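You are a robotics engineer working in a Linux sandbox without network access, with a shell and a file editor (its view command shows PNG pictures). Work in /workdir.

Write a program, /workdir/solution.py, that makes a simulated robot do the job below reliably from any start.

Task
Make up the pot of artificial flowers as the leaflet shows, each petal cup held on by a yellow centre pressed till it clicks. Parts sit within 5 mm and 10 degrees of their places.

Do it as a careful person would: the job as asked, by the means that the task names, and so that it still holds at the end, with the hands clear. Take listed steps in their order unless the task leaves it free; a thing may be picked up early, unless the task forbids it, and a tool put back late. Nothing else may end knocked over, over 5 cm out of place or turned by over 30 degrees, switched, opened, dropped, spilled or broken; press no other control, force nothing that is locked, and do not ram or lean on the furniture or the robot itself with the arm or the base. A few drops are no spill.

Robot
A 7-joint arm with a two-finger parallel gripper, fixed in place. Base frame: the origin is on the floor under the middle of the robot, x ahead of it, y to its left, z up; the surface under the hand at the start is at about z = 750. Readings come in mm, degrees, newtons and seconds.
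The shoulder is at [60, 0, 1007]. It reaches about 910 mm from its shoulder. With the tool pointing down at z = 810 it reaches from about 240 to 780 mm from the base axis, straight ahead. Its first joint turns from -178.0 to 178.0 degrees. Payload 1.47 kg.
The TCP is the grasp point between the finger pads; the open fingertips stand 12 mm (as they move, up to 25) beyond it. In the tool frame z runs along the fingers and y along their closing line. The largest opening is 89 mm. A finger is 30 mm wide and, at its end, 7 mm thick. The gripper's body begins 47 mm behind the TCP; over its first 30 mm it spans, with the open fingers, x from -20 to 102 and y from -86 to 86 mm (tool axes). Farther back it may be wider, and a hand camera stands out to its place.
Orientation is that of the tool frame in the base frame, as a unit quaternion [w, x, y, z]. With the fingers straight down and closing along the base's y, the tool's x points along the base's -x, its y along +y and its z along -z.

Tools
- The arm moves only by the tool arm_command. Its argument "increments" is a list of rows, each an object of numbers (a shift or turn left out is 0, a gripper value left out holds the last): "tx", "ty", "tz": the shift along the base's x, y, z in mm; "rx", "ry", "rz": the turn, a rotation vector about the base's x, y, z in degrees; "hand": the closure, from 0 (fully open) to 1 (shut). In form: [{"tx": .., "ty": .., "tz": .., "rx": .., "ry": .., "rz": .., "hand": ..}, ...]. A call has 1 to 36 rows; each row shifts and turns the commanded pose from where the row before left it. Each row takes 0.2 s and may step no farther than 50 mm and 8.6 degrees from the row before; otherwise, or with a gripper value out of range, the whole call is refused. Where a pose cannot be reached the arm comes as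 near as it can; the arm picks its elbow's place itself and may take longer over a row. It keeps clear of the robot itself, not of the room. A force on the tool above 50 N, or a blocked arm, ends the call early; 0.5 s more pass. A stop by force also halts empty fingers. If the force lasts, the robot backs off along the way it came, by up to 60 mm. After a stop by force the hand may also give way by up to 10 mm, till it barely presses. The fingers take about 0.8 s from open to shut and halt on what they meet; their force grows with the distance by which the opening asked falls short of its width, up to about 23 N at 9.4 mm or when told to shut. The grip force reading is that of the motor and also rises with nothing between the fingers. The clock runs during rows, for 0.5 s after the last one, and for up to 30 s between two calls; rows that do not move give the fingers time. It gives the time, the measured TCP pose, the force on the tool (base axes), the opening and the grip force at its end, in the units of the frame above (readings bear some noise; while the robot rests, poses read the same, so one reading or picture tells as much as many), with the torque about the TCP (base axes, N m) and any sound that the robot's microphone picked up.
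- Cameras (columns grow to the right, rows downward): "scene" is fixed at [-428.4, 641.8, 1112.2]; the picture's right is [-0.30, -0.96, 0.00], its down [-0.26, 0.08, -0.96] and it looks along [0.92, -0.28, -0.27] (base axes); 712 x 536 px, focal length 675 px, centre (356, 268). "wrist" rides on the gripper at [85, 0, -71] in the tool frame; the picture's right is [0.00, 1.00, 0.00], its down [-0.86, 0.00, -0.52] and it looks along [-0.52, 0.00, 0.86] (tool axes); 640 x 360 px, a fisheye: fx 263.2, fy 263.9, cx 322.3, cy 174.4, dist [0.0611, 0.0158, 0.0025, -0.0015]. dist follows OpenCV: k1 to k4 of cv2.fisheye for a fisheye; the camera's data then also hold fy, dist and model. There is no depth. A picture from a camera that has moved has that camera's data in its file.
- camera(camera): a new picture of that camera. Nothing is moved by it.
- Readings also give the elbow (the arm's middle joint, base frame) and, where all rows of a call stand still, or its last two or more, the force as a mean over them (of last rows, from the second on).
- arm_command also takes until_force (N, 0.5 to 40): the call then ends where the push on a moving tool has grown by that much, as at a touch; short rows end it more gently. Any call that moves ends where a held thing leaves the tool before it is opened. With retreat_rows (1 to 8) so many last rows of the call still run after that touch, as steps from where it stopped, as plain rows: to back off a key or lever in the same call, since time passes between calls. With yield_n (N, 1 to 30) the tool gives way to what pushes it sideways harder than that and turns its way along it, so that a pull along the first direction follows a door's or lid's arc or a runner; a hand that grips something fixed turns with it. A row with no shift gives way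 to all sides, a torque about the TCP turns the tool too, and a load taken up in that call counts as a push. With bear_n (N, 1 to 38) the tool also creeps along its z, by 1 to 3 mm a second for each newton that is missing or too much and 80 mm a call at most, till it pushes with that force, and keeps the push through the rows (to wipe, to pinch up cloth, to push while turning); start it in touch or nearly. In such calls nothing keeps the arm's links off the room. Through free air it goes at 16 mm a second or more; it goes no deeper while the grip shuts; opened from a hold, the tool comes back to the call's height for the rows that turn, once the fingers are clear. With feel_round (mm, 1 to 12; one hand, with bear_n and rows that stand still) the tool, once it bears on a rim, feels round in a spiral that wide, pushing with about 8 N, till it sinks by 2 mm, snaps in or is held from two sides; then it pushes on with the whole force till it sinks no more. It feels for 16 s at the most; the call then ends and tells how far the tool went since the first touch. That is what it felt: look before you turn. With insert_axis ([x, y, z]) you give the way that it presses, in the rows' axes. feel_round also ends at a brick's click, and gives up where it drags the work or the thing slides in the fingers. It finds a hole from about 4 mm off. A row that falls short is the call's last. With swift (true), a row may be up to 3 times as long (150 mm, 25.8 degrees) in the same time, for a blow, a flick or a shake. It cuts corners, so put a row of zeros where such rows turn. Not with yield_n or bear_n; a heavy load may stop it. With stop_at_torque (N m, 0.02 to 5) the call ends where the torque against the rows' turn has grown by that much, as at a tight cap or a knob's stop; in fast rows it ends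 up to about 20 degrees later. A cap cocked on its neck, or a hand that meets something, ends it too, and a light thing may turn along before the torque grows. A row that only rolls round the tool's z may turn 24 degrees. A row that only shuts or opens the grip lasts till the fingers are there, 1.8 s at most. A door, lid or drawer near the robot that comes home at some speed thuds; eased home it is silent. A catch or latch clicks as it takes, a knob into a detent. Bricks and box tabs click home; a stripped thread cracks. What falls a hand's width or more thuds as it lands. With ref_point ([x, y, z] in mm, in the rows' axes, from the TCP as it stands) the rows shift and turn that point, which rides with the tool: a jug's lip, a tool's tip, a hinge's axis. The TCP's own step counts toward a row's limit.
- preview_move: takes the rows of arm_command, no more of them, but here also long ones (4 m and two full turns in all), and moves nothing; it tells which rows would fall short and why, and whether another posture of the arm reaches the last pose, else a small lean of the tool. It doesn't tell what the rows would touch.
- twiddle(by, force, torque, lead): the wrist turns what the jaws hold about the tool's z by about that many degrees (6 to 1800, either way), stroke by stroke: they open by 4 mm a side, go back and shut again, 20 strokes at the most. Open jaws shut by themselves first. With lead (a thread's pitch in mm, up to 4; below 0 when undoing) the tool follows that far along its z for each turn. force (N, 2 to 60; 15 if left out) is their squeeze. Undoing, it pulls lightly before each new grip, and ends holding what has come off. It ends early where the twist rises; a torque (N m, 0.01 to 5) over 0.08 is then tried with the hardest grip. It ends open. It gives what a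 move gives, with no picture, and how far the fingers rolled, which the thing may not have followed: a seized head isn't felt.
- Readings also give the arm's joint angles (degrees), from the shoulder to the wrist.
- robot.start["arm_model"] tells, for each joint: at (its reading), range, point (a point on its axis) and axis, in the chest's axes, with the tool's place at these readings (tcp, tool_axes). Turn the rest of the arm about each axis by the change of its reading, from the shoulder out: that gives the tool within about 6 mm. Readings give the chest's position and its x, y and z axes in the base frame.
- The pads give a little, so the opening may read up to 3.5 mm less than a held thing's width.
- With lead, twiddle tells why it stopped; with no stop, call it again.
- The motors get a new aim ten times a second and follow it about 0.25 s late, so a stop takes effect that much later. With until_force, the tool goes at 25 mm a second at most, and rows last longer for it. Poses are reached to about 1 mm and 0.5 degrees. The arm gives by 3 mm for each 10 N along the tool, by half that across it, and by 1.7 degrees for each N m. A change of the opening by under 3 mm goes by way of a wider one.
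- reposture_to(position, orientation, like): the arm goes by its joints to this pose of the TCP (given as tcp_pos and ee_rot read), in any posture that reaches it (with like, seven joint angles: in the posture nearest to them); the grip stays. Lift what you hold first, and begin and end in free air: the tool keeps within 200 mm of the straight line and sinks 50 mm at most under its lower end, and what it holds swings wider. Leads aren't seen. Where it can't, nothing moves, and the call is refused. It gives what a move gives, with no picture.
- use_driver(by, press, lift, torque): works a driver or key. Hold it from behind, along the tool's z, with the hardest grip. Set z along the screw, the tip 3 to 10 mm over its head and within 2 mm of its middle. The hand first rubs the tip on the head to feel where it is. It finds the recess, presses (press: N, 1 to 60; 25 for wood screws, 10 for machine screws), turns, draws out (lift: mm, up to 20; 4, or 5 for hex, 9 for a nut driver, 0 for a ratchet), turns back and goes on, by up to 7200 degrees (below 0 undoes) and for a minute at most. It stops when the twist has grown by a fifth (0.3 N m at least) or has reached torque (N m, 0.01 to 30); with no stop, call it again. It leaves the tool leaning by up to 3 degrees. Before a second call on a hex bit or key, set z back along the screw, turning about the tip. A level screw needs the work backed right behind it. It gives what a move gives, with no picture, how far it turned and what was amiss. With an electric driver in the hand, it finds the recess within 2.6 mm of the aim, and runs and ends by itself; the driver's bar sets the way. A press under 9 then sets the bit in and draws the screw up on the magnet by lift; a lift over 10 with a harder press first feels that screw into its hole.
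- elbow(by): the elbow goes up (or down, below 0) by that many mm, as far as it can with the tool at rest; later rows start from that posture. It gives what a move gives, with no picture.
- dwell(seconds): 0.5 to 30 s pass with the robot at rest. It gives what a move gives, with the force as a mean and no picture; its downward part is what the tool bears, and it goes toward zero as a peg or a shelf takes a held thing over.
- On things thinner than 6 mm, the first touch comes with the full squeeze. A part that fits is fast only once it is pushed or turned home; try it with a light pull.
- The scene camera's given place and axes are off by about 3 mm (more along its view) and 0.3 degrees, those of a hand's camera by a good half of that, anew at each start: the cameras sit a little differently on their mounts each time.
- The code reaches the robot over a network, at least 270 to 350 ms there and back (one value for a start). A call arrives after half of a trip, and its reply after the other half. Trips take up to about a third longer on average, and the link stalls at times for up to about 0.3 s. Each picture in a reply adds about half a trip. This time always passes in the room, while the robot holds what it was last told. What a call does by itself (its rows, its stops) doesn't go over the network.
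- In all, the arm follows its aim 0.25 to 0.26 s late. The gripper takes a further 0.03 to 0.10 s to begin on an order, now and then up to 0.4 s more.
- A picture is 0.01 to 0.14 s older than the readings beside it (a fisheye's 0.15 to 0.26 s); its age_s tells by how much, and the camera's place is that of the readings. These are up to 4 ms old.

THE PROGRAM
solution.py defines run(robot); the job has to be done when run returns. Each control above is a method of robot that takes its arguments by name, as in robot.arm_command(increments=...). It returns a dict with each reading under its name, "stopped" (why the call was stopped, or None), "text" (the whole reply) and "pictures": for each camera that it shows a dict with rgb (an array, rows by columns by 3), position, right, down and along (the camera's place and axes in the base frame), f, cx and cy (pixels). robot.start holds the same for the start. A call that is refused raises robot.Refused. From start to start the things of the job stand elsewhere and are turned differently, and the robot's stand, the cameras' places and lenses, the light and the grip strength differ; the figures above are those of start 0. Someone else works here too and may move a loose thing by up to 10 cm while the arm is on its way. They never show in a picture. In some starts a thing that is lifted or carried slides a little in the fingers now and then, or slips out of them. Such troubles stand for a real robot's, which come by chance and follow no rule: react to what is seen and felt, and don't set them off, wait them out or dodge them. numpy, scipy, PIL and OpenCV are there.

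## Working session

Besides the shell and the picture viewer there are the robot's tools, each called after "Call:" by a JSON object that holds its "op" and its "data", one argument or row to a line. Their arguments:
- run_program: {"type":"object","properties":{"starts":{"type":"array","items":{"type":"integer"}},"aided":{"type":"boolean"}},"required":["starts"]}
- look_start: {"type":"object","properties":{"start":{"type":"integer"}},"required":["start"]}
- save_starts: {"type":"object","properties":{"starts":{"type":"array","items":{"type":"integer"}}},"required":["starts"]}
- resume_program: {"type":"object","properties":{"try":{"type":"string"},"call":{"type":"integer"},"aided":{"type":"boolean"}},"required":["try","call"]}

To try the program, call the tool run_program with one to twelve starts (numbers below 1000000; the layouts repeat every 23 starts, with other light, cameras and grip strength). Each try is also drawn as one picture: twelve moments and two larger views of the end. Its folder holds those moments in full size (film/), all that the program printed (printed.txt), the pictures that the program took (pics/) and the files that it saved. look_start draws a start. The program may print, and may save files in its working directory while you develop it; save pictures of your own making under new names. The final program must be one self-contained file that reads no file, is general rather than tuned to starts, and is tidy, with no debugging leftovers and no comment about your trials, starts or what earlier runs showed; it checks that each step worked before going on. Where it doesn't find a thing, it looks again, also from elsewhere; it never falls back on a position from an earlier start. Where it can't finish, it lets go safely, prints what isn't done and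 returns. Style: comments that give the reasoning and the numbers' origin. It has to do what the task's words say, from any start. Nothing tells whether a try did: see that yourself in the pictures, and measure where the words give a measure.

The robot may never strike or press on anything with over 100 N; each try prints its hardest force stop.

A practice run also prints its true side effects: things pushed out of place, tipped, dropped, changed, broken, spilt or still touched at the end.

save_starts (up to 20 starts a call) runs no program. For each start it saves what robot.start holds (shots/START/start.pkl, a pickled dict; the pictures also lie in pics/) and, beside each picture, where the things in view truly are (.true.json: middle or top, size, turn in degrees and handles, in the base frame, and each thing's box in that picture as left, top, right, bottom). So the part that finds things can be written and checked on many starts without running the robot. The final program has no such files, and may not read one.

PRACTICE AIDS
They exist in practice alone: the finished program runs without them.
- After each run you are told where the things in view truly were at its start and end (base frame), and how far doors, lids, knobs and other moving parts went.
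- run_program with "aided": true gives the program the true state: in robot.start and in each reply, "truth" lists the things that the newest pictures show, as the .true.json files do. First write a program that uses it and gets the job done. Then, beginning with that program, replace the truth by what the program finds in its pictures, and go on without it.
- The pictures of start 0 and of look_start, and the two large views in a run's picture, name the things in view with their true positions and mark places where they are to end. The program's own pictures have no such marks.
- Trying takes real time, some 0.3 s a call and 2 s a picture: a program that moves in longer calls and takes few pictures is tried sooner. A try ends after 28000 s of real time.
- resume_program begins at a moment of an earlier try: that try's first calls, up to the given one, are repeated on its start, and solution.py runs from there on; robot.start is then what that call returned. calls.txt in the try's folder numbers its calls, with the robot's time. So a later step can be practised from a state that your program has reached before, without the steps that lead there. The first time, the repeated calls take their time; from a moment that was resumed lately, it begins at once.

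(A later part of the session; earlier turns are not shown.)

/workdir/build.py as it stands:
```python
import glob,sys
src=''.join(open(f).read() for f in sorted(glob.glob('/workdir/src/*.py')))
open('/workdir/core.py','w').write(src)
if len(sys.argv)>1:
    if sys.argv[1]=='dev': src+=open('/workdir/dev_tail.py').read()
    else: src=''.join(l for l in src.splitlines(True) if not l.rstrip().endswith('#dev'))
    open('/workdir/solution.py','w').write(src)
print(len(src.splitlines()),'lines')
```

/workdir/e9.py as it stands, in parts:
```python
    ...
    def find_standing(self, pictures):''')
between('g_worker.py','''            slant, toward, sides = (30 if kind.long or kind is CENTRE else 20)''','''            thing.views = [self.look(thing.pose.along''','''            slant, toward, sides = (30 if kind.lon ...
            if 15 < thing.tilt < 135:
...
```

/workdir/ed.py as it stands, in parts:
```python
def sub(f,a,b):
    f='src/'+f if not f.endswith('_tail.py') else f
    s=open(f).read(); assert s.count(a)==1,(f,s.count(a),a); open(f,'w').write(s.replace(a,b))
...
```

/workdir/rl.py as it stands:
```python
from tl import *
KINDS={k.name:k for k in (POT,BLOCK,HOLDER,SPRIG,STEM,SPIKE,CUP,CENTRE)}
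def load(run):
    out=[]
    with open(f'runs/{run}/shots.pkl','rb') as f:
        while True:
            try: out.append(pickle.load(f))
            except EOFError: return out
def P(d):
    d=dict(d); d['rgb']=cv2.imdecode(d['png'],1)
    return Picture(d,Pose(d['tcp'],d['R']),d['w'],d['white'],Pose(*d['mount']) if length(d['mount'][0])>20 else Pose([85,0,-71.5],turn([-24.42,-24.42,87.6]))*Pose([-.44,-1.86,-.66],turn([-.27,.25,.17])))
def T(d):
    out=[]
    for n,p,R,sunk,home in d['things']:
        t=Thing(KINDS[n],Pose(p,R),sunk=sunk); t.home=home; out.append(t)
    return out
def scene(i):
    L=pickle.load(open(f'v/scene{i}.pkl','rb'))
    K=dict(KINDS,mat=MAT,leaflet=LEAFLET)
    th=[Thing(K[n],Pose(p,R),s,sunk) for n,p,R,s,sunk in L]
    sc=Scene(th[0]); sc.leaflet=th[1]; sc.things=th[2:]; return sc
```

```bash
cd /workdir && cat src/h_job.py
```

```text
# ---------------------------------------------------------------------------------------------------------- the job

COUNTS = {POT: 1, BLOCK: 1, HOLDER: 9, SPRIG: 4, STEM: 4, SPIKE: 1, CUP: 4, CENTRE: 4}
# The leaflet's steps: each kind, and the block's holes that its parts go into or stand over.
STEPS = [(BLOCK, Block.MIDDLE), (SPRIG, Block.CORNERS), (STEM, Block.SIDES), (CUP, Block.SIDES),
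         (CENTRE, Block.SIDES), (SPIKE, Block.MIDDLE)]
ON_STEM = {CUP: STEM, CENTRE: CUP}              # what has to be there first


class Joint:
    """How a part goes home: its `way` from the first touch to its seat, how far `short` of that a stop may seem to be,
    how far off it may be and still `enter`, the `force` that tells a stop, the `step` of a row while it feels its way,
    and the `play` that frees the fingers."""

    def __init__(self, way, short, enter, force, step, play):
        self.way, self.short, self.enter, self.force, self.step, self.play = way, short, enter, force, step, play

    def misses(self):
        """Where to try, in the tool's x and y: on the spot, then round it; first along x, where the camera is least sure."""
        ring = [(0, 0), (0, 0), (1, 0), (-1, 0), (0, 1), (0, -1), (1.6, 1), (-1.6, -1), (1.6, -1), (-1.6, 1)]
        return np.array(ring) * self.enter


# Pocket 60.5 for a block of 58; holes of 7.9 for feet that taper to 2.6; sockets of 4.5 for pins that taper to 2.2. The
# depths are those at which the parts come to a stop.
JOINTS = {BLOCK: Joint(17.0, 4.0, 1.3, 7.0, 1.2, 8.0), SPRIG: Joint(31.0, 6.0, 2.3, 3.0, 1.5, 10.0),
          STEM: Joint(28.5, 6.0, 2.3, 3.0, 1.5, 12.0), SPIKE: Joint(26.5, 6.0, 2.3, 3.0, 1.5, 12.0),
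          CUP: Joint(15.0, 8.0, 1.1, 2.5, 0.8, 10.0), CENTRE: Joint(9.5, None, 1.1, 3.0, 0.6, 6.0)}
# A 5.7 mm shaft in a 7.9 mm hole of that depth has 4 degrees of play, and its weight takes them up outward.
SAG = 4.0


class Job(Worker):
    """Makes up the pot. A place is a kind of part and a hole of the block."""

    def __init__(self, robot):
        super().__init__(robot)
        self.overview = []              # the first pictures of the table

    def part_at(self, kind, hole):
        return next((thing for thing in self.scene.all(kind) if thing.home == hole), None)

    # ---- getting to know the table

    def find_table(self):
        """Finds the mat, the leaflet behind it and the things on it."""
        pictures = []
        for toward in (25, -15, 65, -55, 105):
            self.stand_over(toward)
            pictures.append(self.picture())
            mat = find_mat(pictures)
            if mat:
                break
        else:
            raise Missing("the mat with the parts is not to be seen")
        self.white = mat_colour(pictures, mat)
        self.scene = scene = Scene(mat)
        for picture in pictures:
            picture.classify(self.white)
        scene.find_leaflet(pictures)
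        self.overview = pictures = pictures + self.survey()
        fit(mat, pictures, level_moves(3, 0.7))
        scene.find_leaflet(pictures)
        self.take_stock(pictures)

    def take_stock(self, pictures):
        """Looks in the pictures for every thing that is missing from what is known."""
        scene = self.scene
        known = list(scene.things)  #dev
        for kind, count in COUNTS.items():
            if kind is STEM and len(scene.all(STEM) + scene.all(SPIKE)) < COUNTS[STEM] + COUNTS[SPIKE]:
                scene.find_standing(pictures)
            if len(scene.all(kind)) < count:
                scene.find(kind, pictures, count - len(scene.all(kind)))
        log("stock", *[thing for thing in scene.things if thing not in known])  #dev

    def calibrate(self):
        """Finds how the camera sits on its mount: seen with the hand turned and leaned in different ways, the block's
        holes have to come out at the same places. Then all else is placed anew in the first pictures."""
        scene, block = self.scene, self.need(BLOCK)[0]
        top, away = block.pose.along(BLOCK.height), bearing(block.middle)
        pictures = [self.look(top, distance, slant, [away + side], away + yaw) for distance, slant, side, yaw in
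                    ((300, 20, 0, 0), (150, 15, 0, 0), (150, 20, 90, 90), (150, 35, 0, 0), (150, 20, -90, -90),
                     (150, 25, 90, -60))]
        mouths = np.array([BLOCK.hole(key).p for key in Block.CORNERS + Block.SIDES])
        seen = []
        for picture in pictures:
            alone = Thing(BLOCK, block.pose)
            if fit(alone, [picture], np.r_[shifts(3), turns(1.5)], slacks=(4.0, 2.0, 1.2, 1.0), pull=0.001) > 0.6:
                seen.append((picture, picture.project(alone.pose.to_world(mouths))))
        if len(seen) < len(pictures) - 1:
            raise Lost(block, "the stem block is not where it was taken to be")

        def unpack(guess):
            return (self.mount * Pose(guess[:3], turn(guess[3:6])),
                    flat_pose(block.pose.p + guess[6:9], block.pose.yaw + guess[9]))

        def errors(guess):
            mount, pose = unpack(guess)
            off = [picture.pixels((picture.tool * mount).to_local(pose.to_world(mouths))) - pixels
                   for picture, pixels in seen]
            # Pixels are good to about 0.3; the mount to 2 mm and 0.2 degrees, by the robot's description.
            return np.r_[np.ravel(off) / 0.3, guess[:3] / 2, guess[3:6] / 0.2]
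        result = least_squares(lambda guess: errors(guess - 10), np.full(10, 10.0), diff_step=0.003, loss="soft_l1")
        log("calibrate", len(seen), result.x - 10, "rms", np.sqrt(np.mean(result.fun ** 2)), block)  #dev
        if np.mean(result.fun ** 2) > 4:
            raise Lost(block, "the stem block has moved between the pictures")
        self.mount, block.pose = unpack(result.x - 10)
        for picture in self.overview:
            picture.camera = picture.tool * self.mount
        for thing in scene.things:
            if thing is not block:
                scene.fit_resting(thing, nearest(self.overview, thing.middle, 4), 0.7)
        self.take_stock(self.overview)

    def need(self, kind):
        """The loose things of a kind; if none is known, they are looked for anew, from other places each time."""
        for spread, shift in ((70, 0), (30, 70), (-40, -70)):
            if not self.scene.loose(kind):
                self.take_stock(self.survey(spread, shift))
        if not self.scene.loose(kind):
            raise Missing(f"no {kind.name} is to be found")
        return self.scene.loose(kind)

    def search(self, thing):
        """Looks for a thing that has gone, first round where it was and then all over the table; the mat may have slid,
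        too. A part that was put into the pot and shows nowhere else is taken to be there after all."""
        scene, kind = self.scene, thing.kind
        if thing.home is None:
            scene.things.remove(thing)
        spot = np.r_[thing.middle[:2], MAT_Z]
        # A long part may have stayed upright on the pot; from 380 mm the fingers pass over it.
        pictures = [self.look(spot, 380 if kind.long else 300, 22, [bearing(spot) + side]) for side in (0, 120, -120)]
        others = list(scene.things)
        scene.find(kind, pictures, 1)
        if scene.things == others and kind.long:
            pictures += [self.look(spot + UP * 80, 340, 40, [bearing(spot) + side]) for side in (-70, 180, 70)]
            scene.find_leaning(kind, pictures, spot)
        if scene.things == others:
            pictures += self.survey(50)
            mat = Thing(MAT, scene.mat.pose)
            if fit(mat, pictures, level_moves(6, 1.5)) > match(scene.mat, pictures) + 0.15:
                change = mat.pose * scene.mat.pose.inverse()
                for each in scene.things + [scene.mat]:
                    each.pose = change * each.pose
            if kind in (STEM, SPIKE):
                scene.find_standing(pictures)
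            if scene.things == others:
                scene.find(kind, pictures, 1)
        log("search", *[thing for thing in scene.things if thing not in others])  #dev
        if thing.home and scene.things != others:
            scene.things.remove(thing)
        scene.ghosts.append(Thing(kind, thing.pose))
        self.take_stock(pictures)

    # ---- the places

    def seat(self, kind, hole):
        """The pose of a part that is home in a place."""
        if kind is BLOCK:
            return self.need(POT)[0].pose * Pose(UP * Pot.POCKET_FLOOR)
        if kind in ON_STEM:
            return self.part_at(STEM, hole).pose * Pose(UP * (CUP_SEAT if kind is CUP else CENTRE_SEAT))
        return self.scene.all(BLOCK)[0].pose * BLOCK.hole(hole) * Pose(-UP * JOINTS[kind].way)

    def carriers(self, kind, hole):
        """What the fingers come close to by design: the pot round the block, the flower under a cup or a centre."""
        if kind is BLOCK:
            return self.scene.all(POT)
        return [self.part_at(below, hole) for below in (STEM, CUP) if kind in ON_STEM]

    def move_pot(self, change):
        for thing in self.scene.things:
            if thing.kind is POT or thing.home is not None:
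                thing.pose = change * thing.pose

    def track_pot(self, picture, gain=0.08):
        """Fits the pot, or the block's empty holes once that is in; False if they do not show. The pot seldom moves, so
        what is known stands unless the picture suits another pose better by `gain`."""
        seen = Thing(POT, self.scene.all(POT)[0].pose)
        block = self.part_at(BLOCK, (0, 0))
        if block:
            keys = [key for key in Block.CORNERS + Block.SIDES + Block.MIDDLE
                    if not any(self.part_at(kind, key) for kind in (SPRIG, STEM, SPIKE))
                    and picture.shows(block.pose.to_world(BLOCK.hole(key).p))]
            if not keys:
                return False
            seen = Thing(Holes(keys), block.pose)
        known, before = seen.pose, match(seen, [picture])
        score = fit(seen, [picture], level_moves(1.5, 1.0))
        log("track", seen, seen.pose.p - known.p, wrap(seen.pose.yaw - known.yaw), before, len(keys) if block else 0)  #dev
        if score > max(before + gain, 0.5):
            self.move_pot(seen.pose * known.inverse())
        return score > 0.4

    def find_pot(self):
        """Looks down at the pot between the flowers; where it has been moved, finds it by its rim."""
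        def look_down(distance):
            pot = self.scene.all(POT)[0]
            return self.look(pot.middle, distance, 8, pot.pose.yaw + np.arange(45, 360, 90.0))

        if self.track_pot(look_down(290)):
            return
        pot, table = self.scene.all(POT)[0], Scene(self.scene.mat)
        table.leaflet = self.scene.leaflet
        pictures = [self.look(pot.middle, 320, 15, [bearing(pot.middle) + side]) for side in (90, -90)]
        tries = [table.explain(POT, place, pictures) for place in table.signs(POT, pictures)[:6] + [pot.middle]]
        found = max(filter(None, tries), key=lambda thing: thing.score, default=None)
        log("find pot", found)  #dev
        if not found or found.score < (0.25 if length(found.middle - pot.middle) < 5 else 0.35):
            raise Setback("the pot is not to be seen")
        self.move_pot(flat_pose(found.pose.p, pot.pose.yaw + wrap(found.pose.yaw - pot.pose.yaw, 90)) * pot.pose.inverse())
        self.track_pot(look_down(270), 0.0)

    def track_stem(self, hole, pictures):
        """Fits a stem, which leans loosely in its hole, and moves its cup along with it; False if it does not show."""
        stem, cup = self.part_at(STEM, hole), self.part_at(CUP, hole)
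        seen = Thing(FLOWER if cup else STEM, stem.pose, sunk=85.0)
        moves = np.r_[turns(2.0, stem.pose.R.T[:2]), shifts(0.5 if len(pictures) > 1 else 0.05, stem.pose.z)]
        fit(seen, pictures, moves, stem.pose.along(stem.sunk / 2), (6.0, 3.0, 1.5, 1.0), contrast=0.8 if cup else 0.4)
        log("stem", seen, "tip moved", seen.pose.along(126) - stem.pose.along(126), [match(seen, [p]) for p in pictures])  #dev
        if max(match(seen, [picture]) for picture in pictures) < (0.2 if cup else 0.4):
            return False
        stem.pose = seen.pose
        if cup:
            cup.pose = self.seat(CUP, hole)
        return True

    # ---- one part

    def fetch(self, kind, hole):
        """Picks up the loose part that is easiest to take to the place. One that cannot be taken there as it lies is
        first carried to a free spot."""
        def shifting(hold):
            return self.placing(kind, hold.pose, hold.width + 8, spots, [thing])[0]

        seats, carriers = [(0.0, self.seat(kind, hole))], self.carriers(kind, hole)
        inserting = {hold: self.placing(kind, hold.pose, hold.width + 8, seats, carriers)[0] for hold in HOLDS[kind]}
        least = min(hold.cost + cost for hold, cost in inserting.items())
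        if least == np.inf:
            raise Setback("the hand cannot get to its place")
        thing = None
        for _ in range(6):
            plans = [(min(self.picking(each, HOLDS[kind], inserting.get)[0] - least,
                          7 + self.picking(each, SHIFTING_HOLDS[kind])[0]), each) for each in self.need(kind)]
            inspected, thing = thing, min(plans, key=lambda plan: plan[0])[1]
            if thing is not inspected:
                self.inspect(thing)
            cost, direct = self.picking(thing, HOLDS[kind], inserting.get)
            log("fetch", thing, "cost", cost, least, [plan[0] for plan in plans])  #dev
            if cost > least + 8:
                spots = self.free_seats(thing)
                shift_cost, shift = self.picking(thing, SHIFTING_HOLDS[kind] + HOLDS[kind], shifting)
                log("shift", shift_cost, len(spots))  #dev
                if min(shift_cost, cost - least) > 22:
                    self.nudge(thing)
                    continue
                if shift_cost + least + 1 < cost:
                    self.grasp(thing, *shift[1:])
                    self.put_down(spots)
                    continue
            self.grasp(thing, *direct[1:])
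            return self.measure_clearly()
        raise Setback(f"the {kind.name} cannot be grasped where it is")

    def sight(self, kind, hole, tool):
        """Pictures of the stem that a held part is to go on; once the part is over it, it hides the pin. From over the
        pot's middle a bare head shows against the plain mat."""
        seat = self.seat(kind, hole)
        if kind is CUP:
            return [self.look(seat.p, 150, 18, [bearing(seat.z) + side]) for side in (130, -130)]
        return [self.look(seat.p, 150, 25, bearing(tool.R[:, 0]) + np.array([80, -80]))]

    def approach(self, kind, hole):
        """Brings the held part over its place and sights that anew. Returns the tool's pose for the part at home."""
        for last in (False, True):
            seat = self.seat(kind, hole)
            _, best = self.placing(kind, self.in_hand, self.hold.width + 8, [(0.0, seat)],
                                   [self.held, *self.carriers(kind, hole)])
            if best is None:
                raise Setback(f"the {kind.name} cannot be put in as it is held")
            tool = best[1]
            pictures = self.sight(kind, hole, tool) if kind in ON_STEM else []
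            if kind is BLOCK:
                self.track_pot(self.look(self.scene.all(POT)[0].middle, 200, 5, [bearing(tool.R[:, 0])]), 0.0)
            self.travel(tool.moved(seat.z * (JOINTS[kind].way + (30 if kind in ON_STEM else 16))))
            pictures.append(self.picture())
            if not kind.long:
                self.measure_held(pictures[-1])
                held = self.in_hand.to_world(kind.balls[:, :3])
                pictures = [picture.without([picture.tool.to_world(held)]) for picture in pictures]
            if self.track_stem(hole, pictures) if kind in ON_STEM else self.track_pot(pictures[-1]) or last:
                return self.aligned(kind, tool, self.in_hand, self.seat(kind, hole))
            if not last:
                self.find_pot()
        raise Lost(self.part_at(ON_STEM[kind], hole), f"the {ON_STEM[kind].name} is not in its place")

    def push(self, kind, tool, seat):
        """Sets the held part over its place and pushes it in by feel. True if it came home: a centre clicks, the
        others come to a stop at their full depth."""
        arm, joint = self.arm, JOINTS[kind]
        over = tool.moved(seat.z * (joint.way + 3))
        if arm.feel(over, 4, joint.force):
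            arm.settle(over, self.in_hand.p, seat.z, joint.enter / 3)
            arm.feel(tool.moved(-seat.z * 6), joint.step, joint.force)
        foot = seat.to_local(arm.pose.to_world(self.in_hand.p))
        log("push", kind.name, "foot", frame(seat.z, arm.pose.R[:, 0]).T @ seat.R @ foot, "force", arm.pose.R.T @ arm.force, bool(arm.stopped), [l for l in arm.text.split("\n") if "heard" in l])  #dev
        if "snap" in arm.text if kind is CENTRE else arm.stopped and foot[2] < joint.short:
            return True
        arm.feel(arm.aim.moved(seat.z * max(joint.way + 8 - foot[2], 1)), 4, 10)
        return False

    def insert(self, kind, hole):
        """Takes the held part to its place, and tries until it is home. After a miss it may have slid in the fingers."""
        joint, thing = JOINTS[kind], self.held
        for number, miss in enumerate(joint.misses()):
            if number % 3 == 1 and kind.long:
                self.measure_clearly()
            tool, seat = self.approach(kind, hole), self.seat(kind, hole)
            if self.push(kind, tool.moved(frame(seat.z, tool.R[:, 0])[:, :2] @ miss), seat):
                self.release(joint.play)
                thing.home, thing.pose = hole, seat
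                if kind.long:
                    thing.sunk, pivot = joint.way, seat.along(joint.way / 2)
                    axes = turn(unit(np.cross(UP, seat.z)) * SAG * (kind is STEM)) @ seat.R
                    thing.pose = Pose(pivot - axes[:, 2] * joint.way / 2, axes)
                return
        raise Setback(f"the {kind.name} does not go in")

    def shows_home(self, thing, picture):
        if thing.kind is BLOCK:
            return self.track_pot(picture, 0.0)
        if thing.kind is CUP:
            return self.track_stem(thing.home, [picture])
        rod = self.part_at(STEM, thing.home) if thing.kind is CENTRE else thing
        seen = Thing(thing.kind, thing.pose, sunk=thing.sunk + 40 * (thing.kind in (STEM, SPIKE)))
        fit(seen, [picture], turns(2.0, thing.pose.R.T[:2]), rod.pose.along(rod.sunk / 2))
        log("check", seen, seen.middle - thing.middle)  #dev
        return seen.score > 0.35

    def check(self, thing):
        """Looks whether a part stands in its place now that the fingers are off it; in doubt, from two more sides."""
        outward = bearing(thing.pose.z)
        if not self.shows_home(thing, self.picture()) and \
                not any(self.shows_home(thing, self.look(thing.middle, 170, 22, [outward + side])) for side in (130, -130)):
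            raise Lost(thing, f"the {thing.kind.name} did not stay in its place")

    def recover(self, setback):
        """Empties the hand after a setback, and finds again what has gone."""
        arm, lost = self.arm, [setback.thing] if isinstance(setback, Lost) else []
        if self.held and not arm.holding:
            self.held.pose = arm.pose * self.in_hand
            lost, self.held = lost + [self.held], None
        try:
            if self.held:
                self.put_down()
        except Lost as gone:
            lost.append(gone.thing)
        for thing in lost:
            self.search(thing)

    def ready_for(self, kind, hole):
        """Whether a place is empty, and what it rests on is there."""
        under = self.part_at(ON_STEM[kind], hole) if kind in ON_STEM else kind is BLOCK or self.part_at(BLOCK, (0, 0))
        return bool(under) and not self.part_at(kind, hole)

    def fill(self, kind, hole):
        """Gets a part into a place."""
        log("==", kind.name, hole)  #dev
        if self.ready_for(kind, hole):
            self.fetch(kind, hole)
            self.insert(kind, hole)
            self.check(self.part_at(kind, hole))

    # ---- the whole

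    def persist(self, step, *arguments):
        """Does a step, with a few fresh starts after setbacks; the last round only clears up. True if it was done."""
        setback = None
        for left in range(9, -1, -1):
            try:
                self.recover(setback)
                if left:
                    step(*arguments)
                return left > 0
            except Missing as why:
                print(f"Left out: {why}.")
                break
            except Setback as why:
                print(f"Setback: {why}.")
                setback = why
        return False

    def stand_clear(self):
        """Ends with the hand empty and high over the table. What found no free spot is set down where it hangs."""
        if self.arm.holding:
            self.arm.feel(self.arm.aim.moved(UP * (TABLE_Z - self.arm.aim.p[2])), 4, 2)
            self.release(10)
        self.stand_over(bearing(self.arm.pose.p))

    def make_up(self):
        """Takes the steps in order, and goes round once more for what was left out. Returns the places left empty."""
        places = [(kind, hole) for kind, holes in STEPS for hole in holes]
        if self.persist(self.find_table) and self.persist(self.need, POT) and self.persist(self.calibrate):
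            for place in 2 * places:
                if self.ready_for(*place):
                    self.persist(self.fill, *place)
            places = [place for place in places if not self.part_at(*place)]
        try:
            self.stand_clear()
        except Setback as why:
            print(f"The hand could not be raised: {why}.")
        return places


def run(robot):
    empty = Job(robot).make_up()
    for kind, hole in empty:
        print(f"Not done: the {kind.name} " + ("in the pot." if kind is BLOCK else f"at hole {hole} of the block."))
    if not empty:
        print("The pot of flowers is made up.")
```

```bash
cd /workdir && cat dev_tail.py; cat t_plan.py; cat sm.py
```

```text
# ---- dev only
import pickle,time,traceback,os
_L=open('log.txt','w'); _N=[0]; _META=[]; _J=[None]
def _f(x):
    if isinstance(x,Thing): return '<%s %s t%.1f b%.0f s%.2f>'%(x.kind.name.split()[-1],_f(x.pose.along(x.kind.height/2)),x.tilt,bearing(x.pose.z) if x.kind.round else x.pose.yaw,x.score)
    if isinstance(x,(float,np.floating)): return '%.2f'%x
    if isinstance(x,np.ndarray): return '['+' '.join('%.1f'%v if x.size<4 else '%.2f'%v for v in x.ravel())+']'
    if isinstance(x,(list,tuple)): return '('+' '.join(map(_f,x))+')'
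    return str(x)
def log(*a): _L.write('c%d p%d '%(_N[0],len(_META)-1)+' '.join(map(_f,a))+'\n'); _L.flush()
_print=print
def print(*a): log('PRINT',*a); _print(*a)
class _R:
    def __init__(s,r): s.r=r; s.start=r.start; s.Refused=r.Refused; s.truth=None
    def drop(s,k):
        j=_J[0]; rows=k['increments']
        if 'truth' not in s.start or not j or not j.arm.holding or 'until_force' in k or len(rows)<8: return None
        if 'todo' not in s.__dict__:
            s.rng=np.random.default_rng(int(s.start['pictures']['wrist']['rgb'].sum())); s.todo=list(_DROP)
        if j.held.kind.name not in s.todo or length(np.sum([[r['tx'],r['ty']] for r in rows],0))<60: return None
        s.todo.remove(j.held.kind.name); cut=int(len(rows)*s.rng.uniform(.15,.7))
        rows=rows[:cut+2]; rows[cut]['hand']=max(0,1-(j.arm.opening+12)/88.9)
        s.r.arm_command(increments=rows); o=dict(s.r.arm_command(increments=[{'hand':1.0}])); _N[0]+=2
        log('INJECT',j.held.kind.name,cut,np.array(o['tcp_pos']),o['width']); o['stopped']='the held thing left the tool'; return o
    def __getattr__(s,n):
        def f(**k):
            o=s.drop(k) if n=='arm_command' else None
            if o: return o
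            if _N[0]>1000 and 'truth' in s.start: raise SystemExit('drill too long')
            o=getattr(s.r,n)(**k); _N[0]+=1
            if n=='camera': s.truth=o.get('truth'); s.last=o['pictures'][k['camera']]
            ex=[l for l in o['text'].split('\n') if l and not l.startswith(('clock','tcp_pos','ee_rot','wrist_force','moment','width','grasp_force','joint','elbow','chest','mean force'))] if n!='camera' else []
            if ex and not ('until_force' in k and len(ex)==1 and o['stopped'] and 'left' not in ex[0]): log('   >>',ex)
            return o
        return f
_DROP=['bud spike']
_fill=Job.fill
def _drilled(s,kind,hole):
    if 'truth' in s.robot.start:
        if not hasattr(s,'drills'):
            s.rng=np.random.default_rng(int(s.robot.start['pictures']['wrist']['rgb'].sum())+1)
            s.drills=[CUP]+[BLOCK]*(s.rng.random()<.45)+[CENTRE]*(s.rng.random()<.45)
        if kind in s.drills and (kind is not CENTRE or hole==Block.SIDES[-1]):
            s.drills.remove(kind)
            hs={CUP:holds(17,48,(-60,-55),(-8,),6),BLOCK:holds(24,58,(-55,-60),(0,),6),CENTRE:HOLDS[CENTRE]}[kind]
            thing=min(s.need(kind),key=lambda t:s.picking(t,hs)[0]); s.inspect(thing)
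            best=s.picking(thing,hs)[1]
            if best:
                s.grasp(thing,*best[1:])
                tilt={CUP:128,BLOCK:s.rng.choice([90,124]),CENTRE:0}[kind]
                spots=[(c,q.p) for c,q in s.free_seats(thing) if q.z[2]>.9][:5]
                if kind is CENTRE: spots=[(0,s.scene.all(POT)[0].middle+heading(s.rng.uniform(0,360))*92)]
                seats=[(c+h/30,set_on_mat(kind,p,frame(leaning(tilt,t),UP if tilt else EAST)).moved(UP*h)) for c,p in spots for t in range(0,360,45) for h in (10,40,70,100,130,200)]
                best=s.placing(kind,s.in_hand,s.hold.width+14,seats,[thing])[1]
                if best: s.travel(best[1])
                log('INJECT',kind.name,tilt,bool(best),(s.arm.pose*s.in_hand).p)
                s.arm.grip(s.hold.width+14); s.arm.straight(s.arm.aim.moved(UP*40-s.arm.aim.z*20)) if s.arm.opening>2 else 0
                s.in_hand=s.in_hand.moved(np.array([0,0,20.])); s.arm.grip(0); s.arm.check_hold()
    return _fill(s,kind,hole)
Job.fill=_drilled
_pic=Worker.picture
def _picture(s):
    _J[0]=s
    p=_pic(s); d={k:v for k,v in s.robot.last.items() if k!='rgb'}
    d.update(joints=s.arm.joints,elbow=s.arm.elbow,held=s.held.kind.name if s.held else None,ih=(s.in_hand.p,s.in_hand.R,s.hold.height) if s.held else None,call=_N[0],tcp=p.tool.p,R=p.tool.R,w=s.arm.opening,white=s.white,mount=(s.mount.p,s.mount.R),truth=s.robot.truth,png=cv2.imencode('.png',p.rgb)[1],
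        things=[(t.kind.name,)+((lambda q:(q.p,q.R))(p.tool*s.in_hand if t is s.held else t.pose))+(t.sunk,t.home) for t in (s.scene.things if s.scene else [])])
    _META.append(1)
    with open('shots.pkl','ab') as f: pickle.dump(d,f)
    return p
Worker.picture=_picture
_run=run
def run(robot):
    t0=time.time()
    try: _run(_R(robot))
    except Exception: log(traceback.format_exc()); raise
    finally: log('END cpu %.0f real %.0f'%(time.process_time(),time.time()-t0))
from rl import *
import sys
st0=pickle.load(open('shots/7/start.pkl','rb'))
class Fake:
    class Refused(Exception): pass
    def __init__(s): 
        s.start=st0; s.p=Pose([460,200,1110],tool_axes(heading(-65)*24,25)); s.w=88.9; s.t=0; s.J=[0]*7; s.reach=Reach(st0); s.job=None
    def reply(s):
        x,y,z,w=Rotation.from_matrix(s.p.R).as_quat(); s.J=s.reach.solve([s.p])[0][0]
        return {'ee_rot':[w,x,y,z],'tcp_pos':s.p.p,'width':s.w,'joint angles':s.J,'wrist_force':[0,0,0],'elbow':[*(s.p.p[:2]*.2+[48,0]),1300],'stopped':None,'text':''}
    def arm_command(s,increments,**k):
        for r in increments:
            assert length(np.array([r.get(a,0) for a in('tx','ty','tz')]))<50 and length(np.array([r.get(a,0) for a in('rx','ry','rz')]))<8.6, r
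            s.p=Pose(s.p.p+[r.get(a,0) for a in('tx','ty','tz')],turn([r.get(a,0) for a in('rx','ry','rz')])@s.p.R)
            if 'hand' in r: s.w=88.9*(1-r['hand']) if r['hand']<1 else s.gw
        s.t+=.2*len(increments)+.9; return s.reply()
    def elbow(s,by): return s.reply()
    def reposture_to(s,position,orientation,like):
        w,x,y,z=orientation; s.p=Pose(position,Rotation.from_quat([x,y,z,w]).as_matrix()); s.t+=4; return s.reply()
OUT=[]
class NP:
    tool=Pose([0,0,0])
    def without(s,a): return s
Scene.fit_resting=staticmethod(lambda *a,**k:None); Scene.explain=lambda *a:None
class J(Job):
    def clear_route(s,g,a):
        r=super().clear_route(g,a)
        if a<14 or (r and len(r)>4): OUT.append('R%d/%d'%(a,len(r or [])))
        return r
    def picture(s): s.robot.t+=.6; return NP()
    def shows(s,*a): return True
    def calibrate(s): pass
    def nudge(s,t):
        p=t.pose; s.inspect=lambda t:None; super().nudge(t); del s.inspect; OUT.append('NUDGED'); t.pose=Pose(p.p+(t.pose.p-p.p)*2,p.R)
    def measure_held(s,p): return True
    def track_pot(s,*p): return True
    def track_stem(s,h,p): return True
    def check(s,t): pass
    def search(s,t): pass
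    def grasp(s,t,tool,hold): s.robot.gw=hold.width; OUT.append('%s'%(hold.name[:3],) if hold not in HOLDS[t.kind][:2] else ''); super().grasp(t,tool,hold)
    def push(s,kind,tool,seat): s.arm.feel(tool,1.5,3); return True
    def find_table(s): s.arm.note(s.robot.reply()); s.arm.aim=s.arm.pose
    def need(s,k):
        if not s.scene.loose(k): raise Setback('none')
        return s.scene.loose(k)
    def put_down(s,seats=None):
        t=s.held; super().put_down(seats); OUT.append('->t%d'%t.tilt)
def lg(*a):
    if a[0]=='==' and OUT and OUT[-1].startswith(('!!','|')): return
    if a[0]=='==': OUT.append('|'+a[1].split()[-1][:3])
    if a[0]=='fetch': OUT.append('%.1f'%a[3])
    if a[0]=='shift': OUT.append('SHIFT%.1f/%d'%a[1:3])
    if a[0]=='nudge': OUT.append('nudge%s'%(a[1:],))
    if a[0].startswith('travel'): OUT.append('REPOSTURE')
core.match=lambda *a:0; core.log=lg; core.print=lambda s: OUT.append('!!'+s[-22:]) if not any(o=='!!'+s[-22:] for o in OUT[-6:]) else None
if __name__=='__main__':
  for i in map(int,sys.argv[1:]):
    OUT.clear(); t0=time.process_time(); r=Fake(); j=J(r); j.scene=scene(i)
    for c in j.scene.all(CENTRE):
        if c.tilt>45 and j.scene.beyond_mat(c.pose.p)>j.scene.beyond_mat(c.pose.along(25)): c.pose=c.pose*Pose(UP*25,turn(EAST*180))
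    for c in j.scene.all(CENTRE):
        if c.tilt<10: c.pose=Pose([*c.pose.p[:2],758 if c.pose.p[2]>755 else 750])
    for c in j.scene.all(CUP):
        if j.scene.beyond_mat(c.pose.p)<-10: c.pose=Pose([*c.pose.p[:2],758])
    j.make_up()
    print(i,'cpu %.0f robot %.0f'%(time.process_time()-t0,r.t),' '.join(o for o in OUT if o)[:520],flush=True)
import sys,glob,re
for d in sorted(glob.glob(f'runs/{sys.argv[1]}_*'),key=lambda s:int(s.split('start')[1])):
    L=open(d+'/log.txt').read().splitlines()
    ev=[]
    for l in L:
        m=re.match(r'c(\d+) p(-?\d+) (PRINT|INJECT|nudge|travel|put down|Traceback|met )(.*)',l)
        if m: ev.append('p%s %s'%(m[2],(m[4].replace('Setback: ','').strip()[:52] if m[3]=='PRINT' else m[3]+m[4][:12])))
        elif 'left the tool' in l: ev.append('SLIP')
    print(d[5:],L[-1][:40],'|','; '.join(ev)[:int(sys.argv[2]) if len(sys.argv)>2 else 500])
```

```bash
cd /workdir && python build.py && sed -i 's/^core.match=lambda/core.wrong_way_round=lambda *a:False; core.match=lambda/' t_plan.py && (timeout 500 python t_plan.py 0 7 16 20 > /tmp/p1.txt 2>&1 & timeout 500 python t_plan.py 2 3 6 21 > /tmp/p2.txt 2>&1; wait; cut -c1-400 /tmp/p1.txt /tmp/p2.txt); cat t_lean.py; cat rl.py
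```

```text
2165 lines
Traceback (most recent call last):
  File "/workdir/t_plan.py", line 65, in <module>
    j.make_up()
    ~~~~~~~~~^^
  File "/workdir/core.py", line 2151, in make_up
    self.persist(self.fill, *place)
    ~~~~~~~~~~~~^^^^^^^^^^^^^^^^^^^
  File "/workdir/core.py", line 2128, in persist
    step(*arguments)
    ~~~~^^^^^^^^^^^^
  File "/workdir/core.py", line 2115, in fill
    self.fetch(kind, hole)
    ~~~~~~~~~~^^^^^^^^^^^^
  File "/workdir/core.py", line 2006, in fetch
    self.grasp(thing, *direct[1:])
    ~~~~~~~~~~^^^^^^^^^^^^^^^^^^^^
  File "/workdir/t_plan.py", line 40, in grasp
    def grasp(s,t,tool,hold): s.robot.gw=hold.width; OUT.append('%s'%(hold.name[:3],) if hold not in HOLDS[t.kind][:2] else ''); super().grasp(t,tool,hold)
                                                                                                                                 ~~~~~~~~~~~~~^^^^^^^^^^^^^
  File "/workdir/core.py", line 1596, in grasp
    self.lift()
    ~~~~~~~~~^^
  File "/workdir/core.py", line 1604, in lift
    ways = [UP, *leaning(40, np.arange(0, 360, 45.0))] + [thing.pose.z] * (thing.tilt < 75)
                                                         ~~~~~~~~~~~~~~~^~~~~~~~~~~~~~~~~~~
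TypeError: can't multiply sequence by non-int of type 'numpy.bool'
Traceback (most recent call last):
  File "/workdir/t_plan.py", line 65, in <module>
    j.make_up()
    ~~~~~~~~~^^
  File "/workdir/core.py", line 2151, in make_up
    self.persist(self.fill, *place)
    ~~~~~~~~~~~~^^^^^^^^^^^^^^^^^^^
  File "/workdir/core.py", line 2128, in persist
    step(*arguments)
    ~~~~^^^^^^^^^^^^
  File "/workdir/core.py", line 2115, in fill
    self.fetch(kind, hole)
    ~~~~~~~~~~^^^^^^^^^^^^
  File "/workdir/core.py", line 2006, in fetch
    self.grasp(thing, *direct[1:])
    ~~~~~~~~~~^^^^^^^^^^^^^^^^^^^^
  File "/workdir/t_plan.py", line 40, in grasp
    def grasp(s,t,tool,hold): s.robot.gw=hold.width; OUT.append('%s'%(hold.name[:3],) if hold not in HOLDS[t.kind][:2] else ''); super().grasp(t,tool,hold)
                                                                                                                                 ~~~~~~~~~~~~~^^^^^^^^^^^^^
  File "/workdir/core.py", line 1596, in grasp
    self.lift()
    ~~~~~~~~~^^
  File "/workdir/core.py", line 1604, in lift
    ways = [UP, *leaning(40, np.arange(0, 360, 45.0))] + [thing.pose.z] * (thing.tilt < 75)
                                                         ~~~~~~~~~~~~~~~^~~~~~~~~~~~~~~~~~~
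TypeError: can't multiply sequence by non-int of type 'numpy.bool'
from rl import *
import time
import core
core.log=lambda *a: print('   ',*[('%s t%.0f s%.2f'%(np.round(x.pose.along(x.kind.height/2)),x.tilt,x.score) if isinstance(x,Thing) else x) for x in a])
for run,n,spot,i in (('027_start0',144,[452,400],0),('027_start2',209,[503,-9],2),('027_start7',178,[507,108],7),('027_start14',152,[574,-140],14)):
    D=load(run); sc=scene(i)
    for ns in (range(n,n+3),range(n,n+11)):
        sc.things=[t for t in T(D[n]) if t.kind is not SPIKE]; V=[P(D[k]) for k in ns]; k=len(sc.things); t0=time.time()
        print(run,len(V),[ (t['centre'],t['tilt']) for t in D[n]['truth'] if 'spike' in t['name']]); sc.find_leaning(SPIKE,V,np.array(spot,float)); print('    found',len(sc.things)-k,'%.1fs'%(time.time()-t0))
from tl import *
KINDS={k.name:k for k in (POT,BLOCK,HOLDER,SPRIG,STEM,SPIKE,CUP,CENTRE)}
def load(run):
    out=[]
    with open(f'runs/{run}/shots.pkl','rb') as f:
        while True:
            try: out.append(pickle.load(f))
            except EOFError: return out
def P(d):
    d=dict(d); d['rgb']=cv2.imdecode(d['png'],1)
    return Picture(d,Pose(d['tcp'],d['R']),d['w'],d['white'],Pose(*d['mount']) if length(d['mount'][0])>20 else Pose([85,0,-71.5],turn([-24.42,-24.42,87.6]))*Pose([-.44,-1.86,-.66],turn([-.27,.25,.17])))
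def T(d):
    out=[]
    for n,p,R,sunk,home in d['things']:
        t=Thing(KINDS[n],Pose(p,R),sunk=sunk); t.home=home; out.append(t)
    return out
def scene(i):
    L=pickle.load(open(f'v/scene{i}.pkl','rb'))
    K=dict(KINDS,mat=MAT,leaflet=LEAFLET)
    th=[Thing(K[n],Pose(p,R),s,sunk) for n,p,R,s,sunk in L]
    sc=Scene(th[0]); sc.leaflet=th[1]; sc.things=th[2:]; return sc
```

```bash
cd /workdir && python - <<'E'
from ed import *
sub('g_worker.py',"+ [thing.pose.z] * (thing.tilt < 75)","+ ([thing.pose.z] if thing.tilt < 75 else [])")
E
python build.py && (timeout 550 python t_plan.py 0 7 16 20 > /tmp/p1.txt 2>&1 & timeout 550 python t_plan.py 2 3 6 21 > /tmp/p2.txt 2>&1; wait; cut -c1-400 /tmp/p1.txt /tmp/p2.txt); cat e9.py | head -150
```

```text
2165 lines
0 cpu 24 robot 845 |blo 0.4 |spr 1.2 |spr 1.3 |spr 2.0 (96, 65, 9) |spr 6.3 (96, 65, 9) |ste 0.9 R14/6 |ste 0.7 |ste 0.9 (110, 15, 0) |ste 1.1 (110, 15, 0) |cup 3.4 (17, -10, 0) |cup 0.7 |cup 0.7 |cup 5.1 (17, -20, 0) R14/5 |cen 2.4 (20, 15, 8) |cen 1.7 |cen 1.7 |cen 1.5 |spi 0.0
7 cpu 46 robot 1062 |blo 0.1 |spr 1.2 |spr inf SHIFT1.2/16 (36, -77, 11) ->t78 1.2 |spr inf SHIFT2.2/16 (26, -77, 10) ->t78 1.2 |spr inf SHIFT5.1/16 (26, 60, -10) ->t78 1.2 |ste 0.6 |ste 0.6 |ste 0.6 |ste 1.0 |cup 0.7 R14/6 |cup 0.7 |cup 2.6 R14/5 |cup inf SHIFT1.3/23 (17, 15, 0) ->t0 0.9 |cen 1.5 |cen 1.6 |cen 1.5 |cen 1.7 |spi 0.1
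16 cpu 28 robot 898 |blo 0.1 |spr 1.6 |spr 1.8 (96, 55, 9) |spr 2.7 (96, 55, 9) |spr inf SHIFT1.1/16 (36, -77, 11) ->t78 1.1 |ste 2.7 (110, 15, 0) |ste 0.6 |ste 0.6 |ste 1.0 (110, 15, 0) |cup 4.3 (17, -20, 0) |cup 0.7 |cup 0.7 |cup 1.3 |cen 2.8 (20, 22, 8) |cen 1.5 |cen 1.7 |cen 1.5 |spi 0.1
20 cpu 43 robot 969 |blo 0.0 |spr 1.6 (96, 55, 9) |spr 1.7 (96, 55, 9) |spr inf SHIFT6.0/16 (36, -60, 11) ->t78 1.1 |spr inf SHIFT5.4/16 (36, -77, 11) ->t78 1.1 |ste 0.9 |ste 0.7 |ste 0.7 |ste 1.0 (110, 15, 0) |cup 3.1 (17, -10, 0) |cup 0.7 |cup 0.7 |cup 4.8 (17, -20, 0) R14/5 |cen 2.1 (20, 15, 8) |cen 1.5 |cen 1.6 |cen 1.5 R14/5 |spi 0.1
2 cpu 40 robot 834 |blo 0.0 |spr 1.3 R14/5 R14/5 |spr 2.8 (96, 65, 9) |spr 4.3 (96, 65, 9) |spr inf SHIFT6.9/16 (26, 77, 10) R14/7 ->t78 1.2 |ste 0.9 |ste 0.7 |ste 0.7 |ste 0.7 |cup 0.9 |cup 0.7 |cup 2.9 (17, -10, 0) |cup !!Setback: none. 1.6 |cen 1.5 |cen 1.7 |spi 0.0 |cup !!Setback: none.
3 cpu 27 robot 923 |blo 0.1 |spr 1.0 |spr 1.5 |spr 3.7 (96, 65, 9) |spr inf SHIFT1.2/16 (36, -77, 11) ->t78 1.3 |ste 0.8 |ste 0.6 |ste 0.6 |ste 0.7 |cup 0.7 |cup 0.7 |cup 0.7 |cup 8.9 SHIFT1.4/23 (17, 15, 0) ->t0 0.7 |cen 2.1 |cen 1.5 |cen 1.5 |cen 1.6 |spi 0.1
from ed import *
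# ---- centre: which end is which
between('c_parts.py','class Centre(Rod):','class Cup(Kind):','''class Socket(Kind):
    """The dark hole in a centre's foot."""
    round = True

    def __init__(self):
        super().__init__("socket", 0.0, 0.0, np.zeros((0, 4)))

    def edges(self, eye, slack):
        return ring_edges(0 * UP, 2.6, 1.6, DARK)


''')
sub('c_parts.py','''CUP_SEAT, CENTRE_SEAT = 111.5''','''CENTRE = Rod("flower centre", 12.5, [(YELLOW, 1.0, [(0, 4.3), (2.5, 6.1), (22, 6.1), (25, 4.5)])])
CUP_SEAT, CENTRE_SEAT = 111.5''')
sub('c_parts.py',"SPRIG, CUP, CENTRE, FLOWER, BLOCK, POT = Sprig(), Cup(), Centre(), Flower(), Block(), Pot()","SPRIG, CUP, SOCKET, FLOWER, BLOCK, POT = Sprig(), Cup(), Socket(), Flower(), Block(), Pot()")
sub('b_picture.py','''    def contrast(self, pixels, others):''','''    def speckle(self, points):
        """How much fine detail shows at a table of points: the brightness's Hessian, which is blind to straight edges."""
        logs = cv2.GaussianBlur(np.log(self.rgb[..., 1] + np.float32(10)), (0, 0), 0.7)
        xx, yy, xy = (cv2.Sobel(logs, -1, *order) for order in ((2, 0), (0, 2), (1, 1)))
        return cv2.remap(np.sqrt(np.abs(xx * yy - xy * xy)), self.project(points), None, cv2.INTER_LINEAR).mean() + 1e-4

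    def contrast(self, pixels, others):''')
sub('e_find.py','''# How each kind may rest:''','''def wrong_way_round(centre, views):
    """A centre's outline is much the same either way round. One that stands on its head shows its socket as a dark
    disc, which scores near 1 where stamens score about 0.45. Of one that lies, the end with the stamens is speckled."""
    if abs(centre.pose.z[2]) > 0.7:
        socket = Thing(SOCKET, Pose(centre.middle + UP * 12))
        return (fit(socket, views, shifts(0.5), slacks=(3.0, 3.0)) > 0.8) != (centre.tilt > 90)
    patch, evidence = level_grid(Pose(0 * UP), np.linspace(7, 12, 11), np.linspace(-3.6, 3.6, 11)), 0.0
    for view in views:
        toward = frame(centre.pose.z, view.camera.p - centre.middle)
        head, foot = (centre.middle + 3 * toward[:, 0] + patch[..., :1] * toward[:, 2] * end + patch[..., 1:2] * toward[:, 1]
                      for end in (1, -1))
        evidence += np.log(view.speckle(head) / view.speckle(foot))
    log("speckle", evidence)  #dev
    return evidence < 0


# How each kind may rest:''')
between('e_find.py','''        if not kind.long and abs(thing.pose.z[2]) > cos(20):''','''    def borne_out(self''','''        tilt = 90 * round(thing.tilt / 90)
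        if (tilt, 0, 0) in RESTS[kind] and abs(thing.tilt - tilt) < 20:
            axes = swing(thing.pose.z, leaning(tilt, bearing(thing.pose.z))) @ thing.pose.R
            middle = thing.pose.along(kind.height / 2)
            rise = (kind.balls[:, 0] + kind.balls[:, 3]).max() if tilt == 90 else kind.height / 2
            flats = [Thing(kind, Pose(np.r_[middle[:2], ground + rise] - axes[:, 2] * kind.height / 2, axes))
                     for ground in self.grounds(middle)]
            for flat in flats:
                fit(flat, views, level_moves(1.5, 2.0 if tilt == 90 else 0.7), slacks=slacks[-2:])
            if by_score(flats)[0].score > thing.score - 0.08:
                thing.pose = by_score(flats)[0].pose
        # An upturned cup looks much like an upright one that hovers, a lying centre like a standing one that is buried.
        thing.score -= 0.1 * (kind is CUP and thing.balls()[:, 2].min() > MAT_Z + 12) + 0.2 * self.buried(thing)
        return thing.score

    def buried(self, thing):
        return any(end[2] < self.grounds(end).min() - 4 for end in (thing.pose.p, thing.pose.along(thing.kind.height)))

    def explain(self, kind, place, views):
        """The thing of that kind that suits the views best at a place, or None. A block's outline is the same either
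        way round, so on its side it is tried both ways."""
        tries = [thing for rest in RESTS[kind] for thing in self.resting(kind, place, rest, views)]
        for thing in tries:
            self.fit_resting(thing, views, slacks=(3.0, 2.0, 1.5))
        for thing in [thing.upended() for thing in tries if kind is BLOCK and thing.tilt > 45]:
            self.fit_resting(thing, views, 0.5, slacks=(2.0, 1.5))
            tries.append(thing)
        if kind is BLOCK and tries and by_score(tries)[0].score < 0.75:
            # It may lean on something; with three more ways to move, a fit has to be plainly better to count.
            tries.append(Thing(kind, by_score(tries)[0].pose))
            tries[-1].score = fit(tries[-1], views, np.r_[shifts(4), turns(10)], slacks=(6.0, 3.0, 2.0, 1.5)) - 0.08
        return next((thing for thing in by_score(tries) if not self.buried(thing)), None)

''')
sub('e_find.py','''    def before_leaflet(self, points):''','''    def grounds(self, point):
        """The heights that the ground may have at a point; near the mat's edge there are two."""
        return np.unique(self.ground(point + heading([0, 90, 180, 270]) * 8))

    def before_leaflet(self, points):''')
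sub('e_find.py',"CENTRE: [(0, 0, 0), (90, 0, 0)]}","CENTRE: [(0, 0, 0), (90, 0, 0)]}") 
sub('e_find.py',"        tilt = 90 * round(thing.tilt / 90)\n        if (tilt, 0, 0) in RESTS[kind] and abs(thing.tilt - tilt) < 20:",
    "        tilt = 90 * round(thing.tilt / 90)\n        if not kind.long and abs(thing.tilt - tilt) < 20:")
sub('e_find.py','''    def find_standing(self, pictures):''','''    def find_leaning(self, kind, pictures, spot):
        """Adds a long part that has come down near a spot and leans on something. The points of the room that all
        pictures show green, where no known thing accounts for it, should lie on it; so poses through two of them are
        tried."""
        reach = np.arange(-180, 181, 3.5)
        grid = level_grid(Pose([*spot[:2], TABLE_Z]), reach, reach).reshape(-1, 3)
        points, green, count = grid + np.arange(10, 260, 3.5)[:, None, None] * UP, 0.0, 0
        for picture in self.unexplained(pictures):
            shows, at = picture.shows(points), picture.project(points)
            green, count = green + shows * np.maximum(picture.read(GREEN, at), picture.read(LIME, at)), count + shows
        points = points[(count > 2) & (green > 0.55 * count) & (self.before_leaflet(points) > 0)]
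        log("leaning", len(points))  #dev
        if len(points) < 10:
            return
        views = nearest(pictures, np.median(points, 0), 5)
        first, second = points[RANDOM.integers(len(points), size=(2, 8000))]
        axes = frame(second - first + RANDOM.normal(0, 1, first.shape), EAST)
        feet = first - axes[..., 2] * RANDOM.uniform(0, kind.height, (len(first), 1))
        scores = Outline(Thing(kind, Pose(np.median(points, 0) - UP * kind.height / 2)), views, 4.0).score(feet, axes)
        tries = [Thing(kind, Pose(feet[i], axes[i])) for i in np.argsort(-scores)[:8]]
        for thing in tries:
            self.fit_resting(thing, views)
        log("tries", *by_score(tries)[:3])  #dev
        self.things += [thing for thing in by_score(tries) if not self.buried(thing) and self.borne_out(thing, views)][:1]

    def find_standing(self, pictures):''')
between('g_worker.py','''            slant, toward, sides = (30 if kind.long or kind is CENTRE else 20)''','''            thing.views = [self.look(thing.pose.along''','''            slant, toward, sides = (30 if kind.long or kind is CENTRE else 20), bearing(thing.middle), ([0, 180], [90, 270])
            if 15 < thing.tilt < 135:
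                toward = bearing(thing.pose.z)
                slant, sides = {CUP: (35, ([30], [-30])), BLOCK: (45, ([180], [0])),
                                CENTRE: (20, ([180], [0]))}.get(kind, (30, ([90], [-90])))
''')
sub('g_worker.py','''            log("inspect", thing, "moved"''','''            if kind is CENTRE and wrong_way_round(thing, thing.views):
                thing.pose = thing.upended().pose
            log("inspect", thing, "moved"''')
sub('g_worker.py',"A long part that lies is seen from its flanks, a short one from its ends, a leaning cup from over its opening.","A long part that lies is seen from its flanks, a short one from over its ends, a cup from over its opening.")
# ---- letting go
sub('g_worker.py','''# The tilts at which a part may be let go. A cup's weight is low, so that it rolls back onto its base from its side.
LETTING_GO = {BLOCK: (0, 90), SPRIG: (78,), STEM: (88,), SPIKE: (88,), CUP: (0, 88), CENTRE: (0, 90)}
''','''# The tilts at which a part may be let go, and those at which it then comes to rest. A cup's weight is low, so that it
# rolls back onto its base from its side; a centre that stands on its head is left to topple.
LETTING_GO = {BLOCK: {0: 0, 90: 90}, SPRIG: {78: 78}, STEM: {88: 88}, SPIKE: {88: 88}, CUP: {0: 0, 88: 0},
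              CENTRE: {0: 0, 90: 90, 125: 90}}
''')
sub('g_worker.py',"holds(12, 12.3, (60, -120, -145, -155), (-11.5,), 4, 1.5)}","holds(12, 12.3, (60, -120, -145, -155), (-11.5,), 4, 1.5)\n    + holds(7, 12.3, (180, -160), (-8,), 4)}")
between('g_worker.py','''            for tilt in LETTING_GO[kind]:''','''    @staticmethod
    def aligned''','''            for tilt, rest in LETTING_GO[kind].items():
                for toward in bearing(-spot) + np.array([0, 35, -35, 70, -70, 105, -105] if tilt else [0]):
                    pose, after = (set_on_mat(kind, spot, frame(leaning(each, toward), UP if each else heading(toward)))
                                   for each in (tilt, rest))
                    cost = tightness(room.part_gap(kind, pose.moved(UP * 12)) - 4, 12)
                    if cost < np.inf:
                        again = UPENDING_HOLDS[kind] if rest == 90 else HOLDS[kind]
                        cost += self.picking(Thing(kind, after), again, without=thing)[0]
                    # A short part is laid on its side only where the hand cannot stand it up.
                    seats.append((cost + 8 * (tilt > 0 and not kind.long), pose))
        seats = sorted((seat for seat in seats if seat[0] < np.inf), key=lambda seat: seat[0])
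        return [seat for tilt in LETTING_GO[kind]
                for seat in [seat for seat in seats if abs(angle(seat[1].z, UP) - tilt) < 1][:16]]

''')
between('g_worker.py','''    def lift(self):''','''    def measure_held(self''','''    def lift(self):
        """Draws the held part out of its holder, or lifts it the way that clears its neighbours best until it is free."""
        arm, thing = self.arm, self.held
        way = thing.pose.z * (thing.sunk + 14)
        if not thing.sunk:
            room, fars = Room(self.scene, [thing]), np.array([12, 25, 40, 60, 85, 115])
```

```bash
cd /workdir && python build.py dev && rm -rf src_028 && cp -r src src_028
```

```text
2243 lines
```

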